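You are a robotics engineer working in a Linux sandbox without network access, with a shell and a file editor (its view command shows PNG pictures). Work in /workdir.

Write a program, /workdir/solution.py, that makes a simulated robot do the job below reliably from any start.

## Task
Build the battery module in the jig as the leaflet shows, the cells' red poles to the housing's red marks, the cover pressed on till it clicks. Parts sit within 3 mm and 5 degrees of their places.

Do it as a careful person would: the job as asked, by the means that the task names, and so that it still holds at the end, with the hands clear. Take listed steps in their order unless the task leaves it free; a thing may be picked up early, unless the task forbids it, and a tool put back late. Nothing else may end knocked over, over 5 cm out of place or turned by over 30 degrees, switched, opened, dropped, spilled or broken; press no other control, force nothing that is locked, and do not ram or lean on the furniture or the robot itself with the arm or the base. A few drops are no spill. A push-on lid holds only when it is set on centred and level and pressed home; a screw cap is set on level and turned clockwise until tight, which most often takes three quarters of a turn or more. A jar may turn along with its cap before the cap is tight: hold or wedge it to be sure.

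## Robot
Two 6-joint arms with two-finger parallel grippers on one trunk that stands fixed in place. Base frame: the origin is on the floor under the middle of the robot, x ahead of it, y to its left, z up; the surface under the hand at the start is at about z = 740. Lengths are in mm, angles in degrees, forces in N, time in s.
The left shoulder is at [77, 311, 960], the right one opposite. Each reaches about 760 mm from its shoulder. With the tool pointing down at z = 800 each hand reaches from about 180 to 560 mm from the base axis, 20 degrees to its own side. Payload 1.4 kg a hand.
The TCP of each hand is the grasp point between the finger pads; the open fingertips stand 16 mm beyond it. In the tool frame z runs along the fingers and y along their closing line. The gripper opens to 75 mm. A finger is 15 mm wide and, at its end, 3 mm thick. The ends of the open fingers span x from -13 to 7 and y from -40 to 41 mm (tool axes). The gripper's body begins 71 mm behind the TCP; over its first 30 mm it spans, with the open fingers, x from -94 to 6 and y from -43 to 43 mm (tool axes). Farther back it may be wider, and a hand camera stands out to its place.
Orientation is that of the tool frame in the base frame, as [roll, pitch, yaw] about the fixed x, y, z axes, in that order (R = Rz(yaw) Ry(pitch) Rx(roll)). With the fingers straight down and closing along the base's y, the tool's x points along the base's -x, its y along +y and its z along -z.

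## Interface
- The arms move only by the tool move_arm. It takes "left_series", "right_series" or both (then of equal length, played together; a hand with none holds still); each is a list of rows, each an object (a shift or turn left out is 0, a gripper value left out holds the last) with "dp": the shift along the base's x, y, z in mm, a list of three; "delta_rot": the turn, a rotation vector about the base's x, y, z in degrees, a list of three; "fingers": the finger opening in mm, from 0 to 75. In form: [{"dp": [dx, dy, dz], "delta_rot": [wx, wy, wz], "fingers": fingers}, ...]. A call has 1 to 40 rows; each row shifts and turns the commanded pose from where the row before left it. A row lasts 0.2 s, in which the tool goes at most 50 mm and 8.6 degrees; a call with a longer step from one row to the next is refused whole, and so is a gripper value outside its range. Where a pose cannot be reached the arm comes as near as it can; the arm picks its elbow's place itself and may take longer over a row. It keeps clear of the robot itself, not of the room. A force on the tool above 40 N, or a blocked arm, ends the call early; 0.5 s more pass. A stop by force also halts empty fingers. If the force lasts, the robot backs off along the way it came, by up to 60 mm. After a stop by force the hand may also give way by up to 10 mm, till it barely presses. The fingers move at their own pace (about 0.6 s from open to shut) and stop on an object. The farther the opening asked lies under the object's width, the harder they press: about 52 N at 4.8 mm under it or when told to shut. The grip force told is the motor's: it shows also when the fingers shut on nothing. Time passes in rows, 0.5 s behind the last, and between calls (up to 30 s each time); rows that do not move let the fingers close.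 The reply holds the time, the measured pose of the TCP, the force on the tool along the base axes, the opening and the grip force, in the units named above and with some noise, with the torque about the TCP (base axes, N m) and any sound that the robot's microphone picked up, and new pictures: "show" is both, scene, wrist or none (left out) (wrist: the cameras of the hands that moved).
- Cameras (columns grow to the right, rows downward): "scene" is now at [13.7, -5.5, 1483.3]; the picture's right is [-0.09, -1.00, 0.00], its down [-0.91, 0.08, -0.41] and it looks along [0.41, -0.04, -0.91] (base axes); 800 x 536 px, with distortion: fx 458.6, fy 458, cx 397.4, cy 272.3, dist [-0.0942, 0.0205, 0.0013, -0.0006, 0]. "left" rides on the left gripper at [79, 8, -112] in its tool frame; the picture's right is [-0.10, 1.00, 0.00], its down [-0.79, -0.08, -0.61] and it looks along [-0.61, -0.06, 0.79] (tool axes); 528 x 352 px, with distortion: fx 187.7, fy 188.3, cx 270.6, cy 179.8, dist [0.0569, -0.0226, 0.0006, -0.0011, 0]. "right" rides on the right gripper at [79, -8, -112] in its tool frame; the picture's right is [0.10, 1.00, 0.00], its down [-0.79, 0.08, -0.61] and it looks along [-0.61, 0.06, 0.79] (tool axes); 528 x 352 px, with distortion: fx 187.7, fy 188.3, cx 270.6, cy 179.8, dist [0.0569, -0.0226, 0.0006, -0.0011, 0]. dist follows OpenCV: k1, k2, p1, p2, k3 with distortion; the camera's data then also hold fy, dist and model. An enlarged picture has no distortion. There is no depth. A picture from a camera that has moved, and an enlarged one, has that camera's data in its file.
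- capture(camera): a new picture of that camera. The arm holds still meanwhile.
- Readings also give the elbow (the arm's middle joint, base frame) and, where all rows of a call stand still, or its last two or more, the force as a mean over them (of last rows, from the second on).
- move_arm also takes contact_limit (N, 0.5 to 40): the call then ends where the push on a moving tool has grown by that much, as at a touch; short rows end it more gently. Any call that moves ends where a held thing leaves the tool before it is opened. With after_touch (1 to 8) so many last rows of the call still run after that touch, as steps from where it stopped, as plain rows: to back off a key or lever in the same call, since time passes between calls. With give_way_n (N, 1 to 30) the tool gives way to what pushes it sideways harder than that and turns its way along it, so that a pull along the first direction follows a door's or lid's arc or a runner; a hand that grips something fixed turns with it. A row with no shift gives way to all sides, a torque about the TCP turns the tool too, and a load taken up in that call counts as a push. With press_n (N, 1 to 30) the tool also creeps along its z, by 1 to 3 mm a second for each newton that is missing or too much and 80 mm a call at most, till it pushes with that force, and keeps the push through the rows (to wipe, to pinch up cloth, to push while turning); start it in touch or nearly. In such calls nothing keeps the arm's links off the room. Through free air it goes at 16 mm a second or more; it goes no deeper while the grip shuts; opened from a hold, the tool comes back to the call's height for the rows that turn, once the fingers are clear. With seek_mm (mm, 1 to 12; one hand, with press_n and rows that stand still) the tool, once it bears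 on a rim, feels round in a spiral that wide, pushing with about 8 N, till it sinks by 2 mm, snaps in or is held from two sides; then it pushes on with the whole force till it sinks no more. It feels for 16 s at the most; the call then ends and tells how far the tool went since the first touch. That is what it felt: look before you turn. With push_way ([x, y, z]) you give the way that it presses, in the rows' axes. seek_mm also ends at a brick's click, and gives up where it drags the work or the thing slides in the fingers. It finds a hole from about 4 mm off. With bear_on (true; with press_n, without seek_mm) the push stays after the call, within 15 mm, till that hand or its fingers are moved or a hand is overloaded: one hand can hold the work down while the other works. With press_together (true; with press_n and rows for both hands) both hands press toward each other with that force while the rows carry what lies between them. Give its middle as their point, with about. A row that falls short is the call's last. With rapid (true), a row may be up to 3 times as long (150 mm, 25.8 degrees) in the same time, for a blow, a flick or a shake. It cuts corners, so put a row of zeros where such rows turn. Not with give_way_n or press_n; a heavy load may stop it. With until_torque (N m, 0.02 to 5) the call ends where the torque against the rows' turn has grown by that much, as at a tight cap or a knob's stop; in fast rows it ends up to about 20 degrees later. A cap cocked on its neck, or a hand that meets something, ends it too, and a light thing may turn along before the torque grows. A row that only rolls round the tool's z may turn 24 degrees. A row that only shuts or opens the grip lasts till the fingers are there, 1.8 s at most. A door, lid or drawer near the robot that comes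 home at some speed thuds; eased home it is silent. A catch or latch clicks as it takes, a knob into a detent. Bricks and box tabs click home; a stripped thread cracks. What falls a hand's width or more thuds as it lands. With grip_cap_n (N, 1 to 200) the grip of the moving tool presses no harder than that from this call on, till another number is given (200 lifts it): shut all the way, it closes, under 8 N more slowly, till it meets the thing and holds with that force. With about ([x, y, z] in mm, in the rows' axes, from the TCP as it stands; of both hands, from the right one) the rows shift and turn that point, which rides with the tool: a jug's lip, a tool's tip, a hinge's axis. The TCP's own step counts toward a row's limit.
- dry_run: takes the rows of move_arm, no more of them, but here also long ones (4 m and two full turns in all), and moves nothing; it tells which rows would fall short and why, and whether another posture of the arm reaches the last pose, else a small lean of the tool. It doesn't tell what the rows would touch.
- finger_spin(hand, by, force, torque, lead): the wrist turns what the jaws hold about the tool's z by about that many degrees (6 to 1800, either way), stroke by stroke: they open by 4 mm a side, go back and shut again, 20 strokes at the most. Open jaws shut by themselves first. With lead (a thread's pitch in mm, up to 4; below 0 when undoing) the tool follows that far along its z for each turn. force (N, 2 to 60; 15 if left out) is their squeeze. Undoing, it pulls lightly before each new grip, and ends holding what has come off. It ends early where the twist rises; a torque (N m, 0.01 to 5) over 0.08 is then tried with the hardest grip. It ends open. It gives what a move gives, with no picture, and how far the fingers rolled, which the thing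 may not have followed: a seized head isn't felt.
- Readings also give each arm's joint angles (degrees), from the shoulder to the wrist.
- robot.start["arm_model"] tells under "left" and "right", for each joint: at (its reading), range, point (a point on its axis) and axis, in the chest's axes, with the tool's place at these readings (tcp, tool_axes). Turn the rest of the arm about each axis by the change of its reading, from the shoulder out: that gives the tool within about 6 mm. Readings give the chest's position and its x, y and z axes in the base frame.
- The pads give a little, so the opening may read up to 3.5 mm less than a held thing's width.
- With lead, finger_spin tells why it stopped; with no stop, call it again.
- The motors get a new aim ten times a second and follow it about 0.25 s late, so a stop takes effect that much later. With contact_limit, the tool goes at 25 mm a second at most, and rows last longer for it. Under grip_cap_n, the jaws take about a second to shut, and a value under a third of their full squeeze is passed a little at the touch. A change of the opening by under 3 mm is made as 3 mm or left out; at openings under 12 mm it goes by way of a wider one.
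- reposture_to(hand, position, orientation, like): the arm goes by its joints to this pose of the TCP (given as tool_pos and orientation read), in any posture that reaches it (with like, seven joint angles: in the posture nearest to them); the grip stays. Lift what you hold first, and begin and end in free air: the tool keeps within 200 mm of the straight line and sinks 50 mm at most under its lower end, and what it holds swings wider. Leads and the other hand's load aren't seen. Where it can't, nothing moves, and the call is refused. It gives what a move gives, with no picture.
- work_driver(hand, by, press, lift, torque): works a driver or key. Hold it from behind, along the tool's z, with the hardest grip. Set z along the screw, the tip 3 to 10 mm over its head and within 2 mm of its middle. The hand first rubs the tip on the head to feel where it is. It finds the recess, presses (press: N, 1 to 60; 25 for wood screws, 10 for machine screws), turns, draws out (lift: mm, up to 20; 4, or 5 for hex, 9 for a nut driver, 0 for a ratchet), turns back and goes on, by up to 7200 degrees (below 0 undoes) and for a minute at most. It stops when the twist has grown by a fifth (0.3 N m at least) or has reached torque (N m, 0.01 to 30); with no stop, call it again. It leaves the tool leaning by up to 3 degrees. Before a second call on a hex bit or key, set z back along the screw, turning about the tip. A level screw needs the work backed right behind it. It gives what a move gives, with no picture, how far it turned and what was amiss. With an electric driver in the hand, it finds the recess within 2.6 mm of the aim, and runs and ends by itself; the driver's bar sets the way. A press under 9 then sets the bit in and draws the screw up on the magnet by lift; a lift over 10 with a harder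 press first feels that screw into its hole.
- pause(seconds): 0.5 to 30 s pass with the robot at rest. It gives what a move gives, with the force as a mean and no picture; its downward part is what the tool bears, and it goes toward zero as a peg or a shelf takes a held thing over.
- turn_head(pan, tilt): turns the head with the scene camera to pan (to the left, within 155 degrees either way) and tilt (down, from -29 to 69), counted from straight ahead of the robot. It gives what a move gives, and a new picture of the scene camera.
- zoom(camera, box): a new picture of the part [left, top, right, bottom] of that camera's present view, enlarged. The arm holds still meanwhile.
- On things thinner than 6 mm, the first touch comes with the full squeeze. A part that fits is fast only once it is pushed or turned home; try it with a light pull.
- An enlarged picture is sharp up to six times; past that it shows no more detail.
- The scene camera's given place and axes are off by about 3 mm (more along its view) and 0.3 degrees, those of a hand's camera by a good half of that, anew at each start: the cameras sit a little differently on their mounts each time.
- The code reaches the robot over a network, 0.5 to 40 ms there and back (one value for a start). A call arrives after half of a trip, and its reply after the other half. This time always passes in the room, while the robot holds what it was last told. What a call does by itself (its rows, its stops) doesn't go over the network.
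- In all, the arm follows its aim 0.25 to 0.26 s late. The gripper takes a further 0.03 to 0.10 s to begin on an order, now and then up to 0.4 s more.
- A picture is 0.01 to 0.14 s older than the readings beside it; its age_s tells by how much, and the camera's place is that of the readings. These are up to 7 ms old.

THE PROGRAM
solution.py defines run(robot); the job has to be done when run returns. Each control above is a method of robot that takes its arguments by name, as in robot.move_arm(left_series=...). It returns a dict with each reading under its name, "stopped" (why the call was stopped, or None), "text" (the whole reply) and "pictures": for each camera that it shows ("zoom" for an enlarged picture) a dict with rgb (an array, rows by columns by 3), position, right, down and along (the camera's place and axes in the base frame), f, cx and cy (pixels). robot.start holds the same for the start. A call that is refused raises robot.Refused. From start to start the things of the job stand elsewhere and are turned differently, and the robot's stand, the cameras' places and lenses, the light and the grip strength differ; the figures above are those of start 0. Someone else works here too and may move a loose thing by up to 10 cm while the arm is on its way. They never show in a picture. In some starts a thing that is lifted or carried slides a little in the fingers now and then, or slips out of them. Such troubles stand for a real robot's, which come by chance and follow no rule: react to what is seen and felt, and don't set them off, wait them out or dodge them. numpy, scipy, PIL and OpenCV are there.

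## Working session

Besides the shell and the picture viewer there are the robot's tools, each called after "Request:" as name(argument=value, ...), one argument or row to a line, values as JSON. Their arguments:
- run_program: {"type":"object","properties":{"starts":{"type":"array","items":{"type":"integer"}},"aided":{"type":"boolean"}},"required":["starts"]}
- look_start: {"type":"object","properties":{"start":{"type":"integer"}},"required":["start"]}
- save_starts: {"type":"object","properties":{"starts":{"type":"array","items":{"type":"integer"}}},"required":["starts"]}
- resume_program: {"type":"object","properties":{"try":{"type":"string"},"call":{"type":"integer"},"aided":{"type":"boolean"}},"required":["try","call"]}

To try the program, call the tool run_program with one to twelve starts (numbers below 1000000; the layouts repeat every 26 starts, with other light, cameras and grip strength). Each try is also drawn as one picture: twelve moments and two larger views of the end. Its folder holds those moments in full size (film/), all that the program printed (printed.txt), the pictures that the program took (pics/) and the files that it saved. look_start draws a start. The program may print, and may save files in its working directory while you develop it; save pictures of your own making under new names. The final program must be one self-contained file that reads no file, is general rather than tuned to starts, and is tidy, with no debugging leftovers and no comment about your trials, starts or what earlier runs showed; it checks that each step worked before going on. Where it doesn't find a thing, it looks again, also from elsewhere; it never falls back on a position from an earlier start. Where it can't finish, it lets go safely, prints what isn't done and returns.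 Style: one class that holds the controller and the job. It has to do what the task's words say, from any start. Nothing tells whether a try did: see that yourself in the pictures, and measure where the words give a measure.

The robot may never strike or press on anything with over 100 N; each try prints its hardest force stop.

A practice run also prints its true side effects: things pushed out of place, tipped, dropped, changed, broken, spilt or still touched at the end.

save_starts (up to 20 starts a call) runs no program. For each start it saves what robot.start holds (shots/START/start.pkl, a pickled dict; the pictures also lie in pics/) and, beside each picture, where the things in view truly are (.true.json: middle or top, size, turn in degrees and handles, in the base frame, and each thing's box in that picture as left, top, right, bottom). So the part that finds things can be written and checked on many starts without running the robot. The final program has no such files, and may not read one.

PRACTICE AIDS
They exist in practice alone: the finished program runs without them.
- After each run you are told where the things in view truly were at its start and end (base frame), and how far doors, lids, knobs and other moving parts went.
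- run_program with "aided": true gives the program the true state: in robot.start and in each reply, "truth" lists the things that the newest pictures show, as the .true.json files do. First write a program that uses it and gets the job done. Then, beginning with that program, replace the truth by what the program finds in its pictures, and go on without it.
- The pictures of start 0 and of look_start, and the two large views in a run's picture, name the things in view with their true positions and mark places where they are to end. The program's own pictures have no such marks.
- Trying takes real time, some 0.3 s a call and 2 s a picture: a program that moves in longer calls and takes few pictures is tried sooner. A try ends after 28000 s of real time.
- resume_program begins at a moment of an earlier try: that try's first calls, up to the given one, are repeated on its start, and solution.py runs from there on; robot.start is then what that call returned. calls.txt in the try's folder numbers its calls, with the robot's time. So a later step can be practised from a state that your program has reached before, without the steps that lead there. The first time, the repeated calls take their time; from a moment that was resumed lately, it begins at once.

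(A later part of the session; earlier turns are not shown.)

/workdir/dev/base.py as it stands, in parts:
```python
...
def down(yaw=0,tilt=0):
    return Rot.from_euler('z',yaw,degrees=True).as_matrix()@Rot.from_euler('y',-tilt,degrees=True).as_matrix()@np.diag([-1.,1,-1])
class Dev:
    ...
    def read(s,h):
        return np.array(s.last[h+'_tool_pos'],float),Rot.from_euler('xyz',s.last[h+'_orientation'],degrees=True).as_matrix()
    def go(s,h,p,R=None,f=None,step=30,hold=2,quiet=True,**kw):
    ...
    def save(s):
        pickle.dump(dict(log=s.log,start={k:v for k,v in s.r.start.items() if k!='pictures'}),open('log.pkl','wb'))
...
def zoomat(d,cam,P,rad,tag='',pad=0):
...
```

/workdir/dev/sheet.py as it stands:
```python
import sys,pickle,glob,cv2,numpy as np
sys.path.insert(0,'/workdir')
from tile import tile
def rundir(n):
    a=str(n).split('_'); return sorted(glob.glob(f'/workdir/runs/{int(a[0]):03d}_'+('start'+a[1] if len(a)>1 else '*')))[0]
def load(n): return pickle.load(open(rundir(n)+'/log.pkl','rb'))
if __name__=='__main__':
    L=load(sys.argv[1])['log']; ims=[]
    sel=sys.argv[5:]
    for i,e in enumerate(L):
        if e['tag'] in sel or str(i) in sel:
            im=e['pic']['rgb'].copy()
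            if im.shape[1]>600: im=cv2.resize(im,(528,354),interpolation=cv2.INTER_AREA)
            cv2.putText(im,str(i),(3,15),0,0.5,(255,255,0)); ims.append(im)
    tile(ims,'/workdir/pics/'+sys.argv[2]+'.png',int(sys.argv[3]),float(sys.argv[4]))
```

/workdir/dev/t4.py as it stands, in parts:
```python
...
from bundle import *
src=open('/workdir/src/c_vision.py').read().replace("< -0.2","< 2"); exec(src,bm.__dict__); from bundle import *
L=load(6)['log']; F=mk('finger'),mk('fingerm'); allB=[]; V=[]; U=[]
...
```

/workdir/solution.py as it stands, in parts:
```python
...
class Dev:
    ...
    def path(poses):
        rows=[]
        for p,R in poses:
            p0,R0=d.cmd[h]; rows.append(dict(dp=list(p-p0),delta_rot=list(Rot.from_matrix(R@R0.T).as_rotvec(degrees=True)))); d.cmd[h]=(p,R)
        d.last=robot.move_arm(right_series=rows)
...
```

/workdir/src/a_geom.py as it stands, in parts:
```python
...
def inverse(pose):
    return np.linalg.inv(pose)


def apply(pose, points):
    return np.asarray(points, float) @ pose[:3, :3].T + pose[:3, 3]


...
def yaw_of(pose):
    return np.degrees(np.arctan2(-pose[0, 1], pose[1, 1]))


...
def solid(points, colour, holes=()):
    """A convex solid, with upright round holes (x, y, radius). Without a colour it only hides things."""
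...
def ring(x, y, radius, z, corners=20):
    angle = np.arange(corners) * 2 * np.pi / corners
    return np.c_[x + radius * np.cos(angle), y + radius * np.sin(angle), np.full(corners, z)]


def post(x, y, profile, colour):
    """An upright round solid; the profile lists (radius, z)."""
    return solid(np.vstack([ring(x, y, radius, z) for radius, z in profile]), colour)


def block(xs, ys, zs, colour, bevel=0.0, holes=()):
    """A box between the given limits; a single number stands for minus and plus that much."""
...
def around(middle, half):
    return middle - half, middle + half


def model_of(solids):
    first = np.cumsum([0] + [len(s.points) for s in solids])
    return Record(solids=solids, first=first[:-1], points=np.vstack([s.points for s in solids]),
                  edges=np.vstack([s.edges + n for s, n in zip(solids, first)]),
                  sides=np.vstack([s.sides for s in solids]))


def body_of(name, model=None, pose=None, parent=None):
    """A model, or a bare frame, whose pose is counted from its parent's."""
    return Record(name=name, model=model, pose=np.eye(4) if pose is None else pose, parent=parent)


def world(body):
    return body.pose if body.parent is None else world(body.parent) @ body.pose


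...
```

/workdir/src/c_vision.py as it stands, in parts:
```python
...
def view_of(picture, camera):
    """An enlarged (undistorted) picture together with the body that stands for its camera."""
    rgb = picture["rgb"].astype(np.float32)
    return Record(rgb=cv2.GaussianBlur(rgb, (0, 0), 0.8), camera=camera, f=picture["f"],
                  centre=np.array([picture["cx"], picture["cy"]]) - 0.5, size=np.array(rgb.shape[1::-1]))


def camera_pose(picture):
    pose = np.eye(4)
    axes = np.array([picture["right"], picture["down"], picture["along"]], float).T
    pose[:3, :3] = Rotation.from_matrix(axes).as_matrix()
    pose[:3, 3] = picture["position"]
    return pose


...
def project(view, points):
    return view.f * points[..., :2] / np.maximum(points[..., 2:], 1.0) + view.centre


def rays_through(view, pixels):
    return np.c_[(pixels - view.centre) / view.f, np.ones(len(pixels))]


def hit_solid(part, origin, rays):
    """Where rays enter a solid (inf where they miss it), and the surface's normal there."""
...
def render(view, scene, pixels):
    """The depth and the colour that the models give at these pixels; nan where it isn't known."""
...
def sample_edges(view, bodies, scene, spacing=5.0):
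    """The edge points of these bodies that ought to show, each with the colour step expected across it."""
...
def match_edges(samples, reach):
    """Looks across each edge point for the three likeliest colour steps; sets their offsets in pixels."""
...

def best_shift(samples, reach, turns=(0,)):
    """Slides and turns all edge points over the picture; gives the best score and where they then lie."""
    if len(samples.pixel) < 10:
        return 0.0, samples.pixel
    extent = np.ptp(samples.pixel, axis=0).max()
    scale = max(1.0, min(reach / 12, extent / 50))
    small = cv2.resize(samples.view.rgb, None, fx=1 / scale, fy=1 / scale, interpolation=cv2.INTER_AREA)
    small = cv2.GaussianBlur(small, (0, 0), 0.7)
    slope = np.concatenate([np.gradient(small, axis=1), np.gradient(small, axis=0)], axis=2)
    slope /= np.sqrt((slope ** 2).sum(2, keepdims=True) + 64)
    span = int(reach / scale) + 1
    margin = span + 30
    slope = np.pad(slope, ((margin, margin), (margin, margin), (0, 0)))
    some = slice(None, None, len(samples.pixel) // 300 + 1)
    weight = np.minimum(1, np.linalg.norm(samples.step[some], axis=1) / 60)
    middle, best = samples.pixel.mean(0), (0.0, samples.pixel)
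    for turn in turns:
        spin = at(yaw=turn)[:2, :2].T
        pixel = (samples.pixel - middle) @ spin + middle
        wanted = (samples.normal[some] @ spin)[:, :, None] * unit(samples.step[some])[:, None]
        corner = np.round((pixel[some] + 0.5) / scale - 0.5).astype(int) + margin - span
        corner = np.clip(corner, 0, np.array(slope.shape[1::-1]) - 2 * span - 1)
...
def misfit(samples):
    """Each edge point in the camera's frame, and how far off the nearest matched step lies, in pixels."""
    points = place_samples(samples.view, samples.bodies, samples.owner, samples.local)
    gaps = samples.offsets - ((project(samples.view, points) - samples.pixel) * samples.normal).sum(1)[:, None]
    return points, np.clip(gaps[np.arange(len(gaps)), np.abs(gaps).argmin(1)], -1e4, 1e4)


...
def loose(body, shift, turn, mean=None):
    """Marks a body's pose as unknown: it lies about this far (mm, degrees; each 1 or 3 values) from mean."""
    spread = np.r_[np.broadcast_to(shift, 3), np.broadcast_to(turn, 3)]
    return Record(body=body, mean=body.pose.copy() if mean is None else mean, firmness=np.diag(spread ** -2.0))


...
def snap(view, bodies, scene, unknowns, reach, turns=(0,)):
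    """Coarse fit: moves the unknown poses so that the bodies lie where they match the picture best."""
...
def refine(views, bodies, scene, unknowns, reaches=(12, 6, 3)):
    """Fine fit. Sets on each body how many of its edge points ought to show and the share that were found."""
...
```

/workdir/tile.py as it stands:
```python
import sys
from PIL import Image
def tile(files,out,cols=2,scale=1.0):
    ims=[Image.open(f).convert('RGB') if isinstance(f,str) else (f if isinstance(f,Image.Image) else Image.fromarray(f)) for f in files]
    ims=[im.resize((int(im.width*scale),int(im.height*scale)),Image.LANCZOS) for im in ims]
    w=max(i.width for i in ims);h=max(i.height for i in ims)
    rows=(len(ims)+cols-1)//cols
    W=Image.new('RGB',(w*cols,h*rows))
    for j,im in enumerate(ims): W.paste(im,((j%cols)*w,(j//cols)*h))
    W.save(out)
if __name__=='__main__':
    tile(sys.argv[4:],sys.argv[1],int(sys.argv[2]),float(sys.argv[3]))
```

```bash
cd /workdir && cat > src/b_models.py <<'E'
# ------------------------------------------------------------------------- the things of the job
# A part's origin lies in the middle of its underside, a plate's in the middle of its top face.
# x runs from the module's front (the side with the marks) to its back, y along the row of cells.

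MAT, METAL, DARK, BLACK = (58, 130, 92), (165, 165, 168), (58, 60, 64), (36, 36, 36)
RED, YELLOW, WHITE, BLUE = (185, 38, 38), (205, 190, 20), (205, 205, 195), (32, 92, 175)
GREY, ORANGE, COPPER, GREEN = (172, 176, 180), (225, 108, 28), (130, 62, 28), (25, 100, 55)
GOLD, BEIGE, SLATE, STEEL = (180, 145, 65), (200, 195, 160), (82, 86, 90), (190, 190, 192)
PITCH, POLE_X, PIN_Y, RACK_PITCH = 27.0, 17.0, 36.0, 45.0
CELL_YS = PITCH * np.array([1.5, 0.5, -0.5, -1.5])
SIGNS = (-1, 1)


def plate(half_x, half_y, colour):
    solids = [block(half_x, half_y, (-8, 0), colour, 1.6)]
    for i, j in product(SIGNS, SIGNS):
        x, y = i * (half_x - 8), j * (half_y - 8)
        solids += [post(x, y, [(3.5, 0), (3.5, 0.7), (2.7, 1.5)], (150, 150, 148)),
                   post(x, y, [(1.7, 1.5), (1.7, 1.6)], BLACK)]
    return solids


def jig_solids():
    """The jig together with the housing that it holds."""
    solids = plate(58, 88, METAL) + [block((-54.7, -44), 34.85, (0, 0.1), YELLOW), block(28, 52, (0, 4), (22, 22, 24))]
    for i, j in product(SIGNS, SIGNS):
        solids += [block((i * 18.6, i * 40.3), (j * 59.1, j * 66.4), (0, 11.8), DARK, 1),
                   block((i * 33, i * 40.3), (j * 45, j * 59.1), (0, 11.8), DARK, 1)]
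    end_wall = ((58, 0), (58, 100.3), (55, 101.5), (52, 100.3), (52, 0))
    side_wall = ((32, 0), (32, 43.7), (29, 43.7), (27.9, 42.5), (27.9, 0))
    for s in SIGNS:
        solids += [solid([(x, s * y, z) for x in (-27.4, 27.4) for y, z in end_wall], DARK),
                   solid([(s * x, y, z) for y in (-58, 58) for x, z in side_wall], DARK)]
    solids += [block(28, around(k * PITCH, 1.4), (4, 15.5), BLACK) for k in (-1, 0, 1)]
    solids += [block((-32.2, -32), around(y, 5.2), around(31.5, 1.2), (255, 255, 255)) for y in CELL_YS]
    for y in CELL_YS[::2]:
        solids += [block((-32.1, -32), around(y, 8.15), around(31.5, 8.15), (225, 50, 50)),
                   block((-32.2, -32), around(y, 1.2), around(31.5, 5.2), (255, 255, 255))]
    return solids


def rack_solids():
    return plate(40, 70, METAL) + [block(22, around(k * RACK_PITCH + s * 5.25, 3), (0, 14.2), BLACK, 1.3)
                                   for k in (-1, 0, 1) for s in SIGNS]


def tray_solids():
    return plate(52, 115, SLATE) + [block(around(22.2, 5.5), around(48.75, 38.5), (0, 7), (28, 28, 28))]


def cell_solids():
    solids = [block(27, 11, (0, 71.2), BLUE), block(26, 10, (70, 71.8), METAL),
              post(0, 0, [(4, 71), (4, 71.9)], (120, 120, 115))]
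    for x, colour in ((-POLE_X, RED), (POLE_X, BLACK)):
        solids += [block(around(x, 5.9), 5.9, (71, 74.4), colour),
                   post(x, 0, [(3.35, 74.4), (3.35, 84.1), (1.6, 85.1)], STEEL)]
    return solids


def frame_solids():
    webs = np.r_[51, (CELL_YS[:, None] + (6.9, -6.9)).ravel(), -51].reshape(-1, 2)
    solids = [block(10.1, 51, (0, 2.9), WHITE)] + [block(23.9, ys, (0, 2.9), WHITE) for ys in webs]
    for s in SIGNS:
        solids += [block((s * 23.9, s * 28), 51, (0, 2.9), WHITE), block((s * 25.1, s * 28), 51, (2.1, 12), WHITE, 0.8),
                   post(0, s * PIN_Y, [(2, 2.9), (2, 8.9), (0.3, 10.6)], WHITE)]
    return solids


def board_solids():
    solids = [block(7.7, 42, (0, 1.2), GREEN, holes=[(0, s * PIN_Y, 2.7) for s in SIGNS]),
              block(6.5, (5, 27), (1.2, 13.3), (225, 225, 225), 0.9), block(4, (7, 25), (13.3, 13.4), BLACK),
              block(4.5, (-12.5, -3.5), (1.2, 2.4), BLACK)]
    return solids + [block(around(s * 4, 1.4), around(-17 - 3.6 * k, 0.9), (1.2, 2), GOLD if k % 2 else BLACK)
                     for s in SIGNS for k in range(4)]


def bar_solids():
    return [block(6.7, 20.4, (0, 2.7), COPPER, holes=[(0, s * PITCH / 2, 4.3) for s in SIGNS]),
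            block(6.8, 5.5, (2.9, 18), ORANGE, 2)]


def pillar_solids(colour):
    return [post(0, 0, [(6.8, 0), (6.8, 31.5), (5, 33.3)], colour), post(0, 0, [(4, 33.3), (4, 33.6)], GOLD),
            post(0, 0, [(2, 33.3), (2, 33.7)], BLACK)]


def cover_solids():
    holes = [(-POLE_X, y, 9.1) for y in CELL_YS[[0, 3]]]
    solids = [block(32, 61.5, (58, 61), GREY, holes=holes), block(around(4.1, 10), 23, (61, 74), GREY, 1.9),
              block((-32.1, -32), (-10.1, 46), (11.75, 47.8), (225, 232, 225)),
              solid([(x, y, z) for x in (-32.2, -32) for y, z in ((-46.7, 18.3), (-21.6, 18.3), (-34.2, 41.4))], BLACK)]
    for s, hole, colour in zip((1, -1), holes, (RED, BLACK)):
        solids += [block((s * 29, s * 32), 61.5, (0, 58), GREY), block(29, (s * 58.5, s * 61.5), (47.7, 58), GREY),
                   solid(np.vstack([ring(*hole[:2], 12.6, z) for z in (61, 61.1)]), colour, [hole])]
    return solids + [block(around(4.1 + 3.5 * k, 0.9), 18, (74, 74.1), BLACK) for k in (-1.5, -0.5, 0.5, 1.5)]


def finger_solids(side):
    """A finger in the tool's frame, from sections: z, least and greatest x, inner and outer y."""
    sections = [(14.6, -6, 6.1, 0, 2.4), (-15.6, -28, 9.2, -0.1, 5.6), (-30, -34.7, 8.6, -0.4, 11.7),
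                (-52, -59.3, 8, 1.9, 22.3), (-75, -94, 8, 1.9, 25)]
    return [solid([(x, side * y, z) for z, *limits in sections[k:k + 2] for x in limits[:2] for y in limits[2:]],
                  (45, 45, 45) if k < 3 else None) for k in range(4)]


def palm_solids():
    """The gripper's body, the wrist, the camera's bracket and the camera."""
    return [block((-94, 6), 45, (-101, -71), None), post(-44, 0, [(38, -200), (38, -101)], None),
            block((-10, 75), 15, (-140, -118), None), block((72, 108), 24, (-142, -108), None)]


MODELS = {name: model_of(solids) for name, solids in {
    "jig": jig_solids(), "rack": rack_solids(), "tray": tray_solids(), "cell": cell_solids(),
    "separator": [block(26.55, 1.8, (0, 57), BEIGE)], "frame": frame_solids(), "board": board_solids(),
    "bar": bar_solids(), "red pillar": pillar_solids(RED), "black pillar": pillar_solids(BLACK),
    "cover": cover_solids(), "finger +": finger_solids(1), "finger -": finger_solids(-1), "palm": palm_solids(),
}.items()}
E
cp dev/base.py solution.py && cat >> solution.py <<'E'

def run(robot):
    d=Dev(robot)
    d.go('left',[230,480,960],down(10,10),hold=0); d.go('right',[230,-480,960],down(-10,10),hold=0)
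    r=robot.turn_head(pan=0,tilt=52); d.last=r; d.scene=r['pictures']['scene']
    d.log.append(dict(cam='scene',tag='full',pic=d.scene,truth=r.get('truth')))
    for y in (260,-260): zoomat(d,'scene',[520,y,740],360,'tile')
    d.save()
E
python - <<'E'
import pickle,numpy as np
np.set_printoptions(precision=0,suppress=True,linewidth=200)
for i in range(20):
    s=pickle.load(open(f'/workdir/shots/{i}/start.pkl','rb')); print(i,np.r_[s['left_tool_pos'],s['left_orientation'],s['right_tool_pos'],s['right_orientation'],s['pictures']['scene']['f'],s['pictures']['scene']['position'],s['chest position']])
print(s.keys(), s['pictures']['scene'].keys())
E
```

```text
0 [ 264.  454.  989.  180.   -0. -179.  256. -467.  989. -180.   -0.  179.  459.   14.   -6. 1483.    0.    0.  960.]
1 [ 273.  439.  988.  180.   -0. -180.  242. -479.  989. -180.   -0.  179.  388.   19.  -19. 1490.   -0.    0.  960.]
2 [ 297.  158.  990.  180.    0.  180.  261. -465.  988. -180.    0.  180.  350.   24.   -3. 1494.   -0.   -0.  960.]
3 [ 265.  453.  988. -180.   -1. -180.  256. -471.  989. -180.   -0.  179.  442.   24.   -0. 1494.    0.   -0.  960.]
4 [ 262.  458.  988. -180.   -1. -180.  256. -462. 1009. -180.   -0.  179.  436.   28.  -13. 1500.    0.   -0.  960.]
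5 [ 273.  444.  989.  180.   -1. -179.  246. -479.  988. -180.   -0.  180.  399.   26.   12. 1497.    0.   -0.  960.]
6 [ 260.  458.  988.  180.   -0. -180.  258. -463.  989. -180.   -0.  179.  426.   30.    4. 1500.    0.    0.  960.]
7 [ 268.  449.  990.  180.    0. -179.  253. -472.  989. -179.   -0.  179.  444.   25.   -5. 1494.    0.   -0.  960.]
8 [ 307.  133.  990. -180.    0.  180.  249. -478. 1028. -180.    0.  180.  456.   23.   -7. 1492.    0.    0.  960.]
9 [ 261.  455.  987.  180.   -0. -180.  257. -465. 1018. -180.   -1.  179.  347.   19.   13. 1489.    0.   -0.  960.]
10 [ 270.  448.  989.  180.   -1. -180.  250. -476.  990. -180.    0.  179.  382.   17.   -9. 1487.   -0.   -0.  960.]
11 [ 265.  450.  986.  180.   -0. -179.  254. -471. 1029. -180.   -0.  179.  370.   18.  -10. 1488.    0.    0.  960.]
12 [ 264.  455.  989. -180.   -0. -179.  254. -465.  989. -180.   -1.  180.  455.   32.    2. 1504.   -0.    0.  960.]
13 [ 266.  449.  986.  180.   -0. -180.  252. -469. 1024. -180.    0.  179.  389.   28.   -4. 1497.   -0.    0.  960.]
14 [ 269.  445.  987.  180.   -0. -179.  249. -476. 1026. -180.   -0.  179.  448.   22.  -14. 1492.   -0.   -0.  960.]
15 [ 264.  454. 1028.  180.    0. -179.  256. -468.  989. -180.   -0.  179.  420.   30.  -18. 1504.   -0.    0.  960.]
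16 [ 268.  448.  988.  180.   -0. -180.  252. -472. 1019. -180.   -0.  180.  353.   14.    4. 1484.   -0.    0.  960.]
17 [ 267.  457.  990.  180.    0. -179.  257. -469.  989. -180.   -0.  179.  458.   22.   -6. 1491.    0.    0.  960.]
18 [ 307.  133.  990. -180.    0.  179.  256. -465.  990. -180.   -0.  179.  408.   25.   13. 1495.    0.    0.  960.]
19 [ 264.  453.  988.  180.   -0. -180.  254. -466.  989. -180.   -1.  179.  460.   17.   -3. 1486.    0.   -0.  960.]
dict_keys(['stopped', 'text', 'clock', 'left_tool_pos', 'left_orientation', 'left_ft_force', 'left_torque', 'left_width', 'left_grip_force', 'left_joint angles', 'left_elbow', 'right_tool_pos', 'right_orientation', 'right_ft_force', 'right_torque', 'right_width', 'right_grip_force', 'right_joint angles', 'right_elbow', 'chest position', 'chest axes', 'head pan, tilt', 'pictures', 'arm_model']) dict_keys(['position', 'right', 'down', 'along', 'f', 'cx', 'cy', 'fy', 'dist', 'model', 'age_s', 'rgb'])
```

Request:
run_program(
  starts=[2,6,8,13],
)

```text
start 2: the program ran to its end; ended at 5 s after 5 calls; force stops 0; side effects: none; picture: runs/009_start2/film.png
truly, at the start (base frame, mm): prismatic cell middle [487.0, 331.0, 783.0], turned -64.0 degrees; prismatic cell middle [497.0, 231.0, 783.0], turned -109.0 degrees; prismatic cell middle [409.0, 177.0, 783.0], turned -66.0 degrees; prismatic cell middle [533.0, 121.0, 783.0], turned -96.0 degrees; cell separator middle [620.0, 231.0, 777.0], turned -90.0 degrees; cell separator middle [620.0, 184.0, 777.0], turned -90.0 degrees; cell separator middle [620.0, 139.0, 777.0], turned -90.0 degrees; pole frame middle [626.0, -174.0, 746.0], turned -100.0 degrees; sense board middle [529.0, -245.0, 762.0], turned -90.0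 degrees; bus bar middle [487.0, -235.0, 757.0], turned -93.0 degrees; bus bar middle [481.0, -300.0, 757.0], turned -91.0 degrees; bus bar middle [493.0, -364.0, 757.0], turned -82.0 degrees; red terminal pillar middle [529.0, -330.0, 764.0], turned -90.0 degrees; black terminal pillar middle [529.0, -380.0, 764.0], turned -90.0 degrees; vented cover middle [713.0, -345.0, 777.0], turned -85.0 degrees; four-cell housing middle [515.0, -50.0, 799.0], turned -90.0 degrees
truly, at the end (base frame, mm): prismatic cell middle [487.0, 331.0, 783.0], turned -64.0 degrees; prismatic cell middle [497.0, 231.0, 783.0], turned -109.0 degrees; prismatic cell middle [409.0, 177.0, 783.0], turned -66.0 degrees; prismatic cell middle [533.0, 121.0, 783.0], turned -96.0 degrees; cell separator middle [620.0, 231.0, 777.0], turned -90.0 degrees; cell separator middle [620.0, 184.0, 777.0], turned -90.0 degrees; cell separator middle [620.0, 139.0, 777.0], turned -90.0 degrees; pole frame middle [626.0, -174.0, 746.0], turned -100.0 degrees; sense board middle [529.0, -245.0, 762.0], turned -90.0 degrees; bus bar middle [487.0, -235.0, 757.0], turned -93.0 degrees; bus bar middle [481.0, -300.0, 757.0], turned -91.0 degrees; bus bar middle [493.0, -364.0, 757.0], turned -82.0 degrees; red terminal pillar middle [529.0, -330.0, 764.0], turned -90.0 degrees; black terminal pillar middle [529.0, -380.0, 764.0], turned -90.0 degrees; vented cover middle [713.0, -345.0, 777.0], turned -85.0 degrees

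start 6: the program ran to its end; ended at 4 s after 5 calls; force stops 0; side effects: none; picture: runs/009_start6/film.png
truly, at the start (base frame, mm): prismatic cell middle [509.0, 327.0, 783.0], turned -64.0 degrees; prismatic cell middle [429.0, 252.0, 783.0], turned -129.0 degrees; prismatic cell middle [403.0, 97.0, 783.0], turned -66.0 degrees; prismatic cell middle [496.0, 102.0, 783.0], turned -101.0 degrees; cell separator middle [620.0, 231.0, 777.0], turned -90.0 degrees; cell separator middle [620.0, 184.0, 777.0], turned -90.0 degrees; cell separator middle [620.0, 139.0, 777.0], turned -90.0 degrees; pole frame middle [626.0, -255.0, 746.0], turned -100.0 degrees; sense board middle [512.0, -257.0, 755.0], turned -87.0 degrees; bus bar middle [476.0, -217.0, 757.0], turned -91.0 degrees; bus bar middle [480.0, -300.0, 757.0], turned -96.0 degrees; bus bar middle [486.0, -369.0, 757.0], turned -89.0 degrees; red terminal pillar middle [529.0, -330.0, 764.0], turned -90.0 degrees; black terminal pillar middle [529.0, -380.0, 764.0], turned -90.0 degrees; vented cover middle [733.0, -333.0, 777.0], turned -100.0 degrees
truly, at the end (base frame, mm): prismatic cell middle [509.0, 327.0, 783.0], turned -64.0 degrees; prismatic cell middle [429.0, 252.0, 783.0], turned -129.0 degrees; prismatic cell middle [403.0, 97.0, 783.0], turned -66.0 degrees; prismatic cell middle [496.0, 102.0, 783.0], turned -101.0 degrees; cell separator middle [620.0, 231.0, 777.0], turned -90.0 degrees; cell separator middle [620.0, 184.0, 777.0], turned -90.0 degrees; cell separator middle [620.0, 139.0, 777.0], turned -90.0 degrees; pole frame middle [626.0, -255.0, 746.0], turned -100.0 degrees; sense board middle [512.0, -257.0, 755.0], turned -87.0 degrees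; bus bar middle [476.0, -217.0, 757.0], turned -91.0 degrees; bus bar middle [480.0, -300.0, 757.0], turned -96.0 degrees; bus bar middle [486.0, -369.0, 757.0], turned -89.0 degrees; red terminal pillar middle [529.0, -330.0, 764.0], turned -90.0 degrees; black terminal pillar middle [529.0, -380.0, 764.0], turned -90.0 degrees; vented cover middle [733.0, -333.0, 777.0], turned -100.0 degrees

start 8: the program ran to its end; ended at 5 s after 5 calls; force stops 0; side effects: none; picture: runs/009_start8/film.png
truly, at the start (base frame, mm): prismatic cell middle [389.0, 209.0, 783.0], turned -94.0 degrees; prismatic cell middle [393.0, 149.0, 783.0], turned -75.0 degrees; prismatic cell middle [489.0, 158.0, 783.0], turned -77.0 degrees; prismatic cell middle [384.0, 47.0, 783.0], turned -110.0 degrees; cell separator middle [620.0, 231.0, 777.0], turned -90.0 degrees; cell separator middle [620.0, 184.0, 777.0], turned -90.0 degrees; cell separator middle [620.0, 139.0, 777.0], turned -90.0 degrees; pole frame middle [625.0, -203.0, 746.0], turned -81.0 degrees; sense board middle [529.0, -245.0, 762.0], turned -90.0 degrees; bus bar middle [487.0, -238.0, 757.0], turned -81.0 degrees; bus bar middle [479.0, -295.0, 757.0], turned -90.0 degrees; bus bar middle [487.0, -356.0, 757.0], turned -88.0 degrees; red terminal pillar middle [529.0, -330.0, 764.0], turned -90.0 degrees; black terminal pillar middle [529.0, -380.0, 764.0], turned -90.0 degrees; vented cover middle [701.0, -391.0, 777.0], turned -107.0 degrees; four-cell housing middle [515.0, -50.0, 799.0], turned -90.0 degrees
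truly, at the end (base frame, mm): prismatic cell middle [389.0, 209.0, 783.0], turned -94.0 degrees; prismatic cell middle [393.0, 149.0, 783.0], turned -75.0 degrees; prismatic cell middle [489.0, 158.0, 783.0], turned -77.0 degrees; prismatic cell middle [384.0, 47.0, 783.0], turned -110.0 degrees; cell separator middle [620.0, 231.0, 777.0], turned -90.0 degrees; cell separator middle [620.0, 184.0, 777.0], turned -90.0 degrees; cell separator middle [620.0, 139.0, 777.0], turned -90.0 degrees; pole frame middle [625.0, -203.0, 746.0], turned -81.0 degrees; sense board middle [529.0, -245.0, 762.0], turned -90.0 degrees; bus bar middle [487.0, -238.0, 757.0], turned -81.0 degrees; bus bar middle [479.0, -295.0, 757.0], turned -90.0 degrees; bus bar middle [487.0, -356.0, 757.0], turned -88.0 degrees; red terminal pillar middle [529.0, -330.0, 764.0], turned -90.0 degrees; black terminal pillar middle [529.0, -380.0, 764.0], turned -90.0 degrees; vented cover middle [701.0, -391.0, 777.0], turned -107.0 degrees

start 13: the program ran to its end; ended at 3 s after 5 calls; force stops 0; side effects: none; picture: runs/009_start13/film.png
truly, at the start (base frame, mm): prismatic cell middle [399.0, 227.0, 783.0], turned -71.0 degrees; prismatic cell middle [515.0, 257.0, 783.0], turned -101.0 degrees; prismatic cell middle [522.0, 184.0, 783.0], turned -109.0 degrees; prismatic cell middle [423.0, 99.0, 783.0], turned -78.0 degrees; cell separator middle [620.0, 231.0, 777.0], turned -90.0 degrees; cell separator middle [620.0, 184.0, 777.0], turned -90.0 degrees; cell separator middle [620.0, 139.0, 777.0], turned -90.0 degrees; pole frame middle [608.0, -248.0, 746.0], turned -91.0 degrees; sense board middle [529.0, -245.0, 762.0], turned -90.0 degrees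; bus bar middle [480.0, -223.0, 757.0], turned -92.0 degrees; bus bar middle [493.0, -302.0, 757.0], turned -98.0 degrees; bus bar middle [479.0, -367.0, 757.0], turned -90.0 degrees; red terminal pillar middle [529.0, -330.0, 764.0], turned -90.0 degrees; black terminal pillar middle [529.0, -380.0, 764.0], turned -90.0 degrees; vented cover middle [626.0, -404.0, 777.0], turned -81.0 degrees
truly, at the end (base frame, mm): prismatic cell middle [399.0, 227.0, 783.0], turned -71.0 degrees; prismatic cell middle [515.0, 257.0, 783.0], turned -101.0 degrees; prismatic cell middle [522.0, 184.0, 783.0], turned -109.0 degrees; prismatic cell middle [423.0, 99.0, 783.0], turned -78.0 degrees; cell separator middle [620.0, 231.0, 777.0], turned -90.0 degrees; cell separator middle [620.0, 184.0, 777.0], turned -90.0 degrees; cell separator middle [620.0, 139.0, 777.0], turned -90.0 degrees; pole frame middle [608.0, -248.0, 746.0], turned -91.0 degrees; sense board middle [529.0, -245.0, 762.0], turned -90.0 degrees; bus bar middle [480.0, -223.0, 757.0], turned -92.0 degrees; bus bar middle [493.0, -302.0, 757.0], turned -98.0 degrees; bus bar middle [479.0, -367.0, 757.0], turned -90.0 degrees; red terminal pillar middle [529.0, -330.0, 764.0], turned -90.0 degrees; black terminal pillar middle [529.0, -380.0, 764.0], turned -90.0 degrees; vented cover middle [626.0, -404.0, 777.0], turned -81.0 degrees
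```

```bash
cd /workdir && python - <<'E'
import sys; sys.path.insert(0,'dev')
from sheet import *
tile([e['pic']['rgb'] for n in (2,6,8,13) for e in load(f'9_{n}')['log'][1:]],'pics/a.png',2,0.9)
E
```

```text
(no output)
```

View /workdir/pics/a.png

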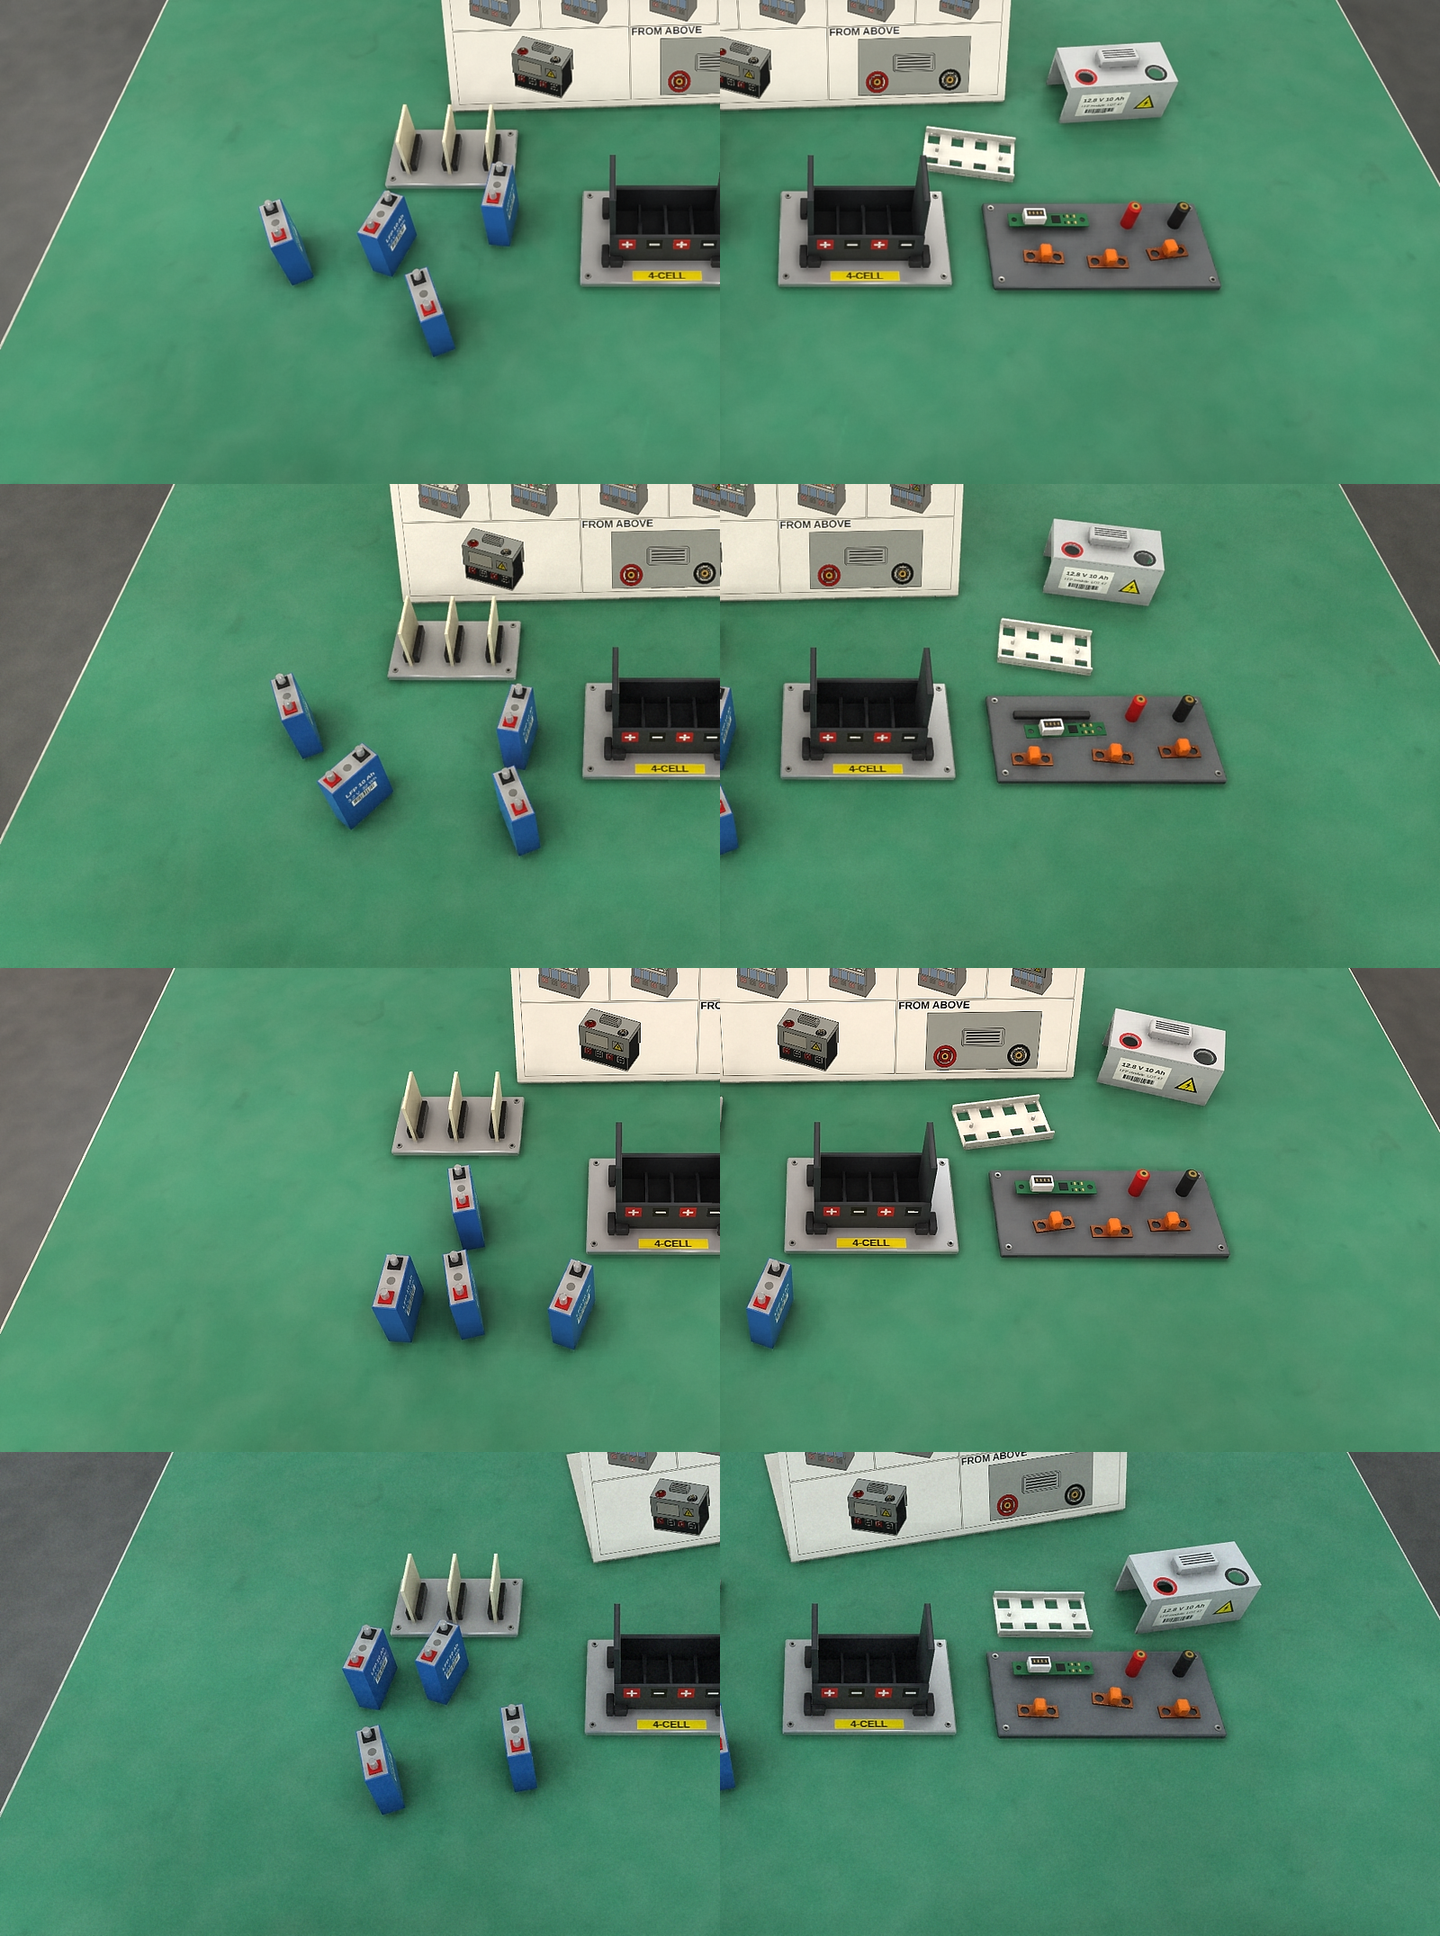

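```bash
cd /workdir && python - <<'E'
s=open('src/c_vision.py').read()
s=s.replace('''    """Marks a body's pose as unknown: it lies about this far (mm, degrees; each 1 or 3 values) from mean."""
    spread = np.r_[np.broadcast_to(shift, 3), np.broadcast_to(turn, 3)]
    return Record(body=body, mean=body.pose.copy() if mean is None else mean, firmness=np.diag(spread ** -2.0))
''','''    """Marks a body's pose as unknown: it lies about this far from mean (1 value, or 3 along the parent's axes)."""
    spread = np.r_[np.broadcast_to(shift, 3), np.broadcast_to(turn, 3)]
    scaled = np.kron(np.eye(2), body.pose[:3, :3]) / spread[:, None]
    return Record(body=body, mean=body.pose.copy() if mean is None else mean, firmness=scaled.T @ scaled)
''')
s=s.replace('''size=np.array(rgb.shape[1::-1]))
''','''size=np.array(rgb.shape[1::-1]), slopes={})
''')
s=s.replace('''def best_shift(''','''def colour_slopes(view, scale, margin):
    """The directions in which the colour changes, in the picture made smaller by scale, with a blank margin."""
    if (scale, margin) not in view.slopes:
        small = cv2.resize(view.rgb, None, fx=1 / scale, fy=1 / scale, interpolation=cv2.INTER_AREA)
        small = cv2.GaussianBlur(small, (0, 0), 0.7)
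        slope = np.concatenate([np.gradient(small, axis=1), np.gradient(small, axis=0)], axis=2)
        slope /= np.sqrt((slope ** 2).sum(2, keepdims=True) + 64)
        view.slopes[scale, margin] = np.pad(slope, ((margin, margin), (margin, margin), (0, 0)))
    return view.slopes[scale, margin]


def best_shift(''')
a=s.index("    scale = max(1.0, min(reach / 12"); b=s.index("    some = slice(None")
s=s[:a]+'''    scale = max(1, round(min(reach / 12, extent / 45)))
    span = int(reach / scale) + 1
    margin = span + 30
    slope = colour_slopes(samples.view, scale, margin)
'''+s[b:]
s+='''

# ------------------------------------------------------------------ finding things on the bench

def colour_mask(rgb, name):
    """Where a picture, scaled so that the mat is as bright as its model, has this kind of colour."""
    r, g, b = np.moveaxis(rgb, -1, 0)
    neutral = (r > 0.72 * g - 4) & (r < 1.35 * g + 4) & (b > 0.6 * g) & (b < 1.35 * g + 4)
    return {"blue": (b > 1.5 * r + 10) & (b > 1.15 * g),
            "red": (r > 1.5 * g + 10) & (r > 1.5 * b),
            "yellow": (r > 0.75 * g) & (g > 0.7 * r) & (g > 1.8 * b + 20),
            "pale": neutral & (g > 110),
            "slate": neutral & (g > 50) & (g < 115),
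            "black": neutral & (g < 55)}[name]


def seeds(view, scene, colour, size):
    """Pixels amid patches of a colour, about size pixels wide, that the known bodies don't account for."""
    rgb = view.rgb[::2, ::2]
    green = (rgb[..., 1] > 1.4 * rgb[..., 0]) & (rgb[..., 1] > 1.1 * rgb[..., 2])
    gain = MAT[1] / np.median(rgb[green][:, 1]) if green.any() else 1.0
    mask = colour_mask(rgb * gain, colour).astype(np.uint8)
    wide = np.ones((int(0.07 * view.f),) * 2, np.uint8)
    mask[cv2.morphologyEx((~green).astype(np.uint8), cv2.MORPH_OPEN, wide) > 0] *= colour in ("blue", "red", "yellow")
    rows, columns = np.nonzero(mask)
    known = np.zeros_like(mask)
    known[rows, columns] = colour_mask(render(view, scene, 2.0 * np.c_[columns, rows])[1], colour)
    mask[cv2.dilate(known, np.ones((3, 3), np.uint8)) > 0] = 0
    density = cv2.GaussianBlur(mask.astype(np.float32), (0, 0), size / 6)
    found = []
    while density.max() > 0.2 and len(found) < 16:
        row, column = np.unravel_index(density.argmax(), density.shape)
        found.append((2.0 * column, 2.0 * row))
        cv2.circle(density, (int(column), int(row)), int(0.4 * size) + 2, 0, -1)
    return found


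def middle_of(body):
    points = body.model.points
    return apply(world(body), (points.min(0) + points.max(0)) / 2)


def corners_of(body):
    return apply(world(body), body.model.points)


def floor_under(point, fixtures):
    """The height of the bench, or of the low fixture, under a point."""
    top, height = BENCH_Z + 18, BENCH_Z
    for body in fixtures:
        origin = apply(inverse(body.pose), (*point[:2], top))
        height = max(height, *(top - hit_solid(part, origin, -UP[None])[0][0] for part in body.model.solids))
    return height


def set_down(body, eye, height):
    """Slides a body along the line of sight from eye till it rests at this height."""
    sight = middle_of(body) - eye
    body.pose = at(*sight * (height - corners_of(body)[:, 2].min()) / sight[2]) @ body.pose


def fit_at_seed(view, name, pixel, reach, turns, scene, fixtures):
    """The best fit of a thing near a pixel, starting from each of the given orientations."""
    camera = world(view.camera)
    eye, spot = camera[:3, 3], apply(camera, 500 * rays_through(view, np.array([pixel]))[0])
    tries = []
    for turn in turns:
        body = body_of(name, MODELS[name], turn)
        body.pose = at(*spot - middle_of(body)) @ body.pose
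        set_down(body, eye, BENCH_Z + 16 * bool(fixtures))
        tries.append((best_shift(sample_edges(view, [body], scene + [body], 3.0), reach)[0], body))
    best = [body for _, body in sorted(tries, key=lambda t: -t[0])[:3]]
    for body in best:
        body.score = snap(view, [body], scene + [body], [loose(body, (50, 50, 0.1), (0.1, 0.1, 5))], reach)
        for reaches in ((8, 5), (3, 2)):
            set_down(body, eye, floor_under(middle_of(body), fixtures))
            refine([view], [body], scene + [body], [loose(body, (9, 9, 0.1), (0.1, 0.1, 15))], reaches)
        body.score = body.support * best_shift(sample_edges(view, [body], scene + [body], 3.0), 1)[0]
    return max(best, key=lambda body: body.score)
'''
open('src/c_vision.py','w').write(s)
E
cat > dev/lib.py <<'E'
import sys,pickle,json,os,time,glob
sys.path.insert(0,'/workdir/dev'); sys.path.insert(0,'/workdir')
for f in sorted(glob.glob('/workdir/src/[a-e]_*.py')): exec(compile(open(f).read(),f,'exec'))
from sheet import load,rundir
from tile import tile
np.set_printoptions(precision=2,suppress=True,linewidth=200)
def draw(s,scale=1):
    im=cv2.resize(np.clip(s.view.rgb,0,255).astype(np.uint8),None,fx=scale,fy=scale,interpolation=cv2.INTER_CUBIC)
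    p,g=misfit(s); px=(project(s.view,p)+.5)*scale-.5
    for (u,v),ok in zip(px,np.abs(g)<2.5*s.noise): cv2.circle(im,(int(u*16),int(v*16)),16,(0,255,255) if ok else (255,0,255),-1,cv2.LINE_AA,4)
    return im
def redraw(v,b,sc,scale=1):
    s=sample_edges(v,b,sc); match_edges(s,3); return draw(s,scale)
E
cat > dev/s1.py <<'E'
from lib import *
L=load(sys.argv[1])['log']; V=[view_of(e['pic'],body_of('scene',None,camera_pose(e['pic']))) for e in L[1:]]
scene=[];fix=[]
for name,col,size,n,per in (('jig','yellow',25,1,360),('cell','blue',40,4,360),('tray','slate',110,1,360),('rack','pale',80,1,180),('cover','pale',80,1,360),('frame','pale',60,1,180),('board','pale',18,1,360),('bar','red',20,3,180),('red pillar','red',18,1,15),('black pillar','black',18,1,15)):
    t=time.time(); C=[]
    for v in V:
        k=v.f/900; reach=k*(8+.3*np.ptp(MODELS[name].points,axis=0).max())
        for px in seeds(v,scene,col,size*k):
            C.append(fit_at_seed(v,name,px,reach,[at(yaw=y) for y in range(0,per,15)],scene,fix if name not in('jig','tray','rack') else []))
    C.sort(key=lambda b:-b.score); K=[]
    for b in C:
        if all(np.linalg.norm(middle_of(b)-middle_of(o))>12 for o in K): K.append(b)
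    print(name,len(C),'%.1fs'%(time.time()-t),*['[%.0f %.0f %.0f y%.0f s%.2f/%.2f n%d]'%(*b.pose[:3,3],yaw_of(b.pose),b.score,b.support,b.shown) for b in K[:n+2]])
    scene+=K[:n]
    if name in('jig','tray','rack'): fix+=K[:1]
tile([redraw(v,scene,scene) for v in V],'/workdir/pics/a.png',2,1)
E
cd dev; export OMP_NUM_THREADS=1 OPENBLAS_NUM_THREADS=1; python s1.py 9_2 > /tmp/o1 & python s1.py 9_6; wait; cat /tmp/o1
```

```text
jig 7 3.1s [509 -50 748 y-0 s0.60/0.95 n196] [496 -50 748 y-180 s0.06/0.21 n165] [674 -296 748 y164 s0.01/0.13 n139]
cell 13 1.9s [488 102 740 y-13 s0.79/1.00 n9] [504 325 740 y26 s0.69/0.98 n44] [424 250 740 y-39 s0.68/1.00 n48] [399 97 740 y24 s0.57/0.86 n44] [508 114 740 y-99 s0.00/0.80 n10]
tray 5 1.2s [528 643 748 y90 s0.43/0.88 n26] [717 -803 748 y-180 s0.40/0.79 n19] [495 -291 748 y-2 s0.14/0.46 n82]
rack 9 1.5s [613 183 748 y-1 s0.32/0.52 n82] [613 138 748 y-1 s0.10/0.30 n90] [644 212 748 y89 s0.08/0.26 n76]
cover 6 2.2s [723 -330 740 y-9 s0.65/0.92 n233] [726 -310 740 y-10 s0.10/0.37 n232] [716 -362 740 y-11 s0.05/0.24 n243]
frame 3 0.7s [617 -253 740 y169 s0.73/0.95 n65] [622 -227 740 y169 s0.22/0.54 n61] [612 -279 740 y169 s0.22/0.54 n63]
board 22 4.3s [510 -258 740 y3 s0.41/0.73 n48] [607 220 748 y90 s0.25/0.55 n22] [607 176 748 y89 s0.24/0.56 n25]
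bar 9 0.9s [474 -218 740 y179 s0.35/0.85 n26] [477 -300 740 y174 s0.34/0.83 n29] [483 -370 740 y-179 s0.34/0.76 n29] [538 -339 740 y55 s0.27/0.65 n17] [731 -16 740 y75 s0.03/0.20 n10]
red pillar 5 0.1s [526 -331 740 y6 s0.72/1.00 n11] [536 -338 740 y-5 s0.00/0.11 n9] [719 -13 740 y-0 s0.00/0.67 n3]
black pillar 5 0.1s [526 -381 740 y-1 s0.67/0.89 n9] [487 -263 740 y-3 s0.09/0.45 n11] [530 -211 740 y-3 s0.05/0.40 n10]
jig 7 2.8s [519 -47 748 y0 s0.64/0.95 n184] [744 -338 748 y167 s0.01/0.10 n125]
cell 6 0.9s [492 333 740 y26 s0.74/1.00 n48] [537 123 740 y-7 s0.67/0.98 n41] [502 233 740 y-19 s0.63/1.00 n49] [414 179 740 y24 s0.35/0.69 n45]
tray 5 1.0s [716 -799 748 y-180 s0.34/0.70 n20] [570 649 748 y90 s0.29/0.72 n32] [508 -289 748 y0 s0.25/0.68 n82]
rack 8 1.4s [624 187 748 y-0 s0.41/0.69 n80] [624 222 748 y-1 s0.11/0.36 n91] [807 -356 748 y94 s0.08/0.28 n64]
cover 5 1.7s [715 -338 740 y5 s0.62/0.91 n270] [714 -321 740 y5 s0.10/0.34 n265] [717 -370 740 y4 s0.05/0.25 n269]
frame 3 0.6s [629 -169 740 y170 s0.81/1.00 n66] [625 -196 740 y170 s0.17/0.48 n81] [634 -143 740 y170 s0.16/0.45 n74]
board 24 4.8s [543 -245 740 y-0 s0.36/0.70 n43] [612 138 748 y89 s0.23/0.57 n7] [593 129 748 y-65 s0.18/0.50 n8]
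bar 9 0.9s [490 -298 740 y-1 s0.37/0.80 n30] [501 -362 740 y8 s0.36/0.83 n29] [550 -336 740 y59 s0.27/0.63 n19] [496 -233 740 y177 s0.26/0.70 n27] [747 -68 740 y93 s0.03/0.20 n10]
red pillar 5 0.2s [478 -238 740 y-5 s0.02/0.19 n16] [484 -226 740 y0 s0.01/0.07 n14] [734 -69 740 y-0 s0.00/0.60 n5]
black pillar 7 0.2s [538 -378 740 y1 s0.74/1.00 n9] [517 -258 740 y-0 s0.13/0.60 n10] [487 9 748 y-3 s0.07/0.43 n7]
```

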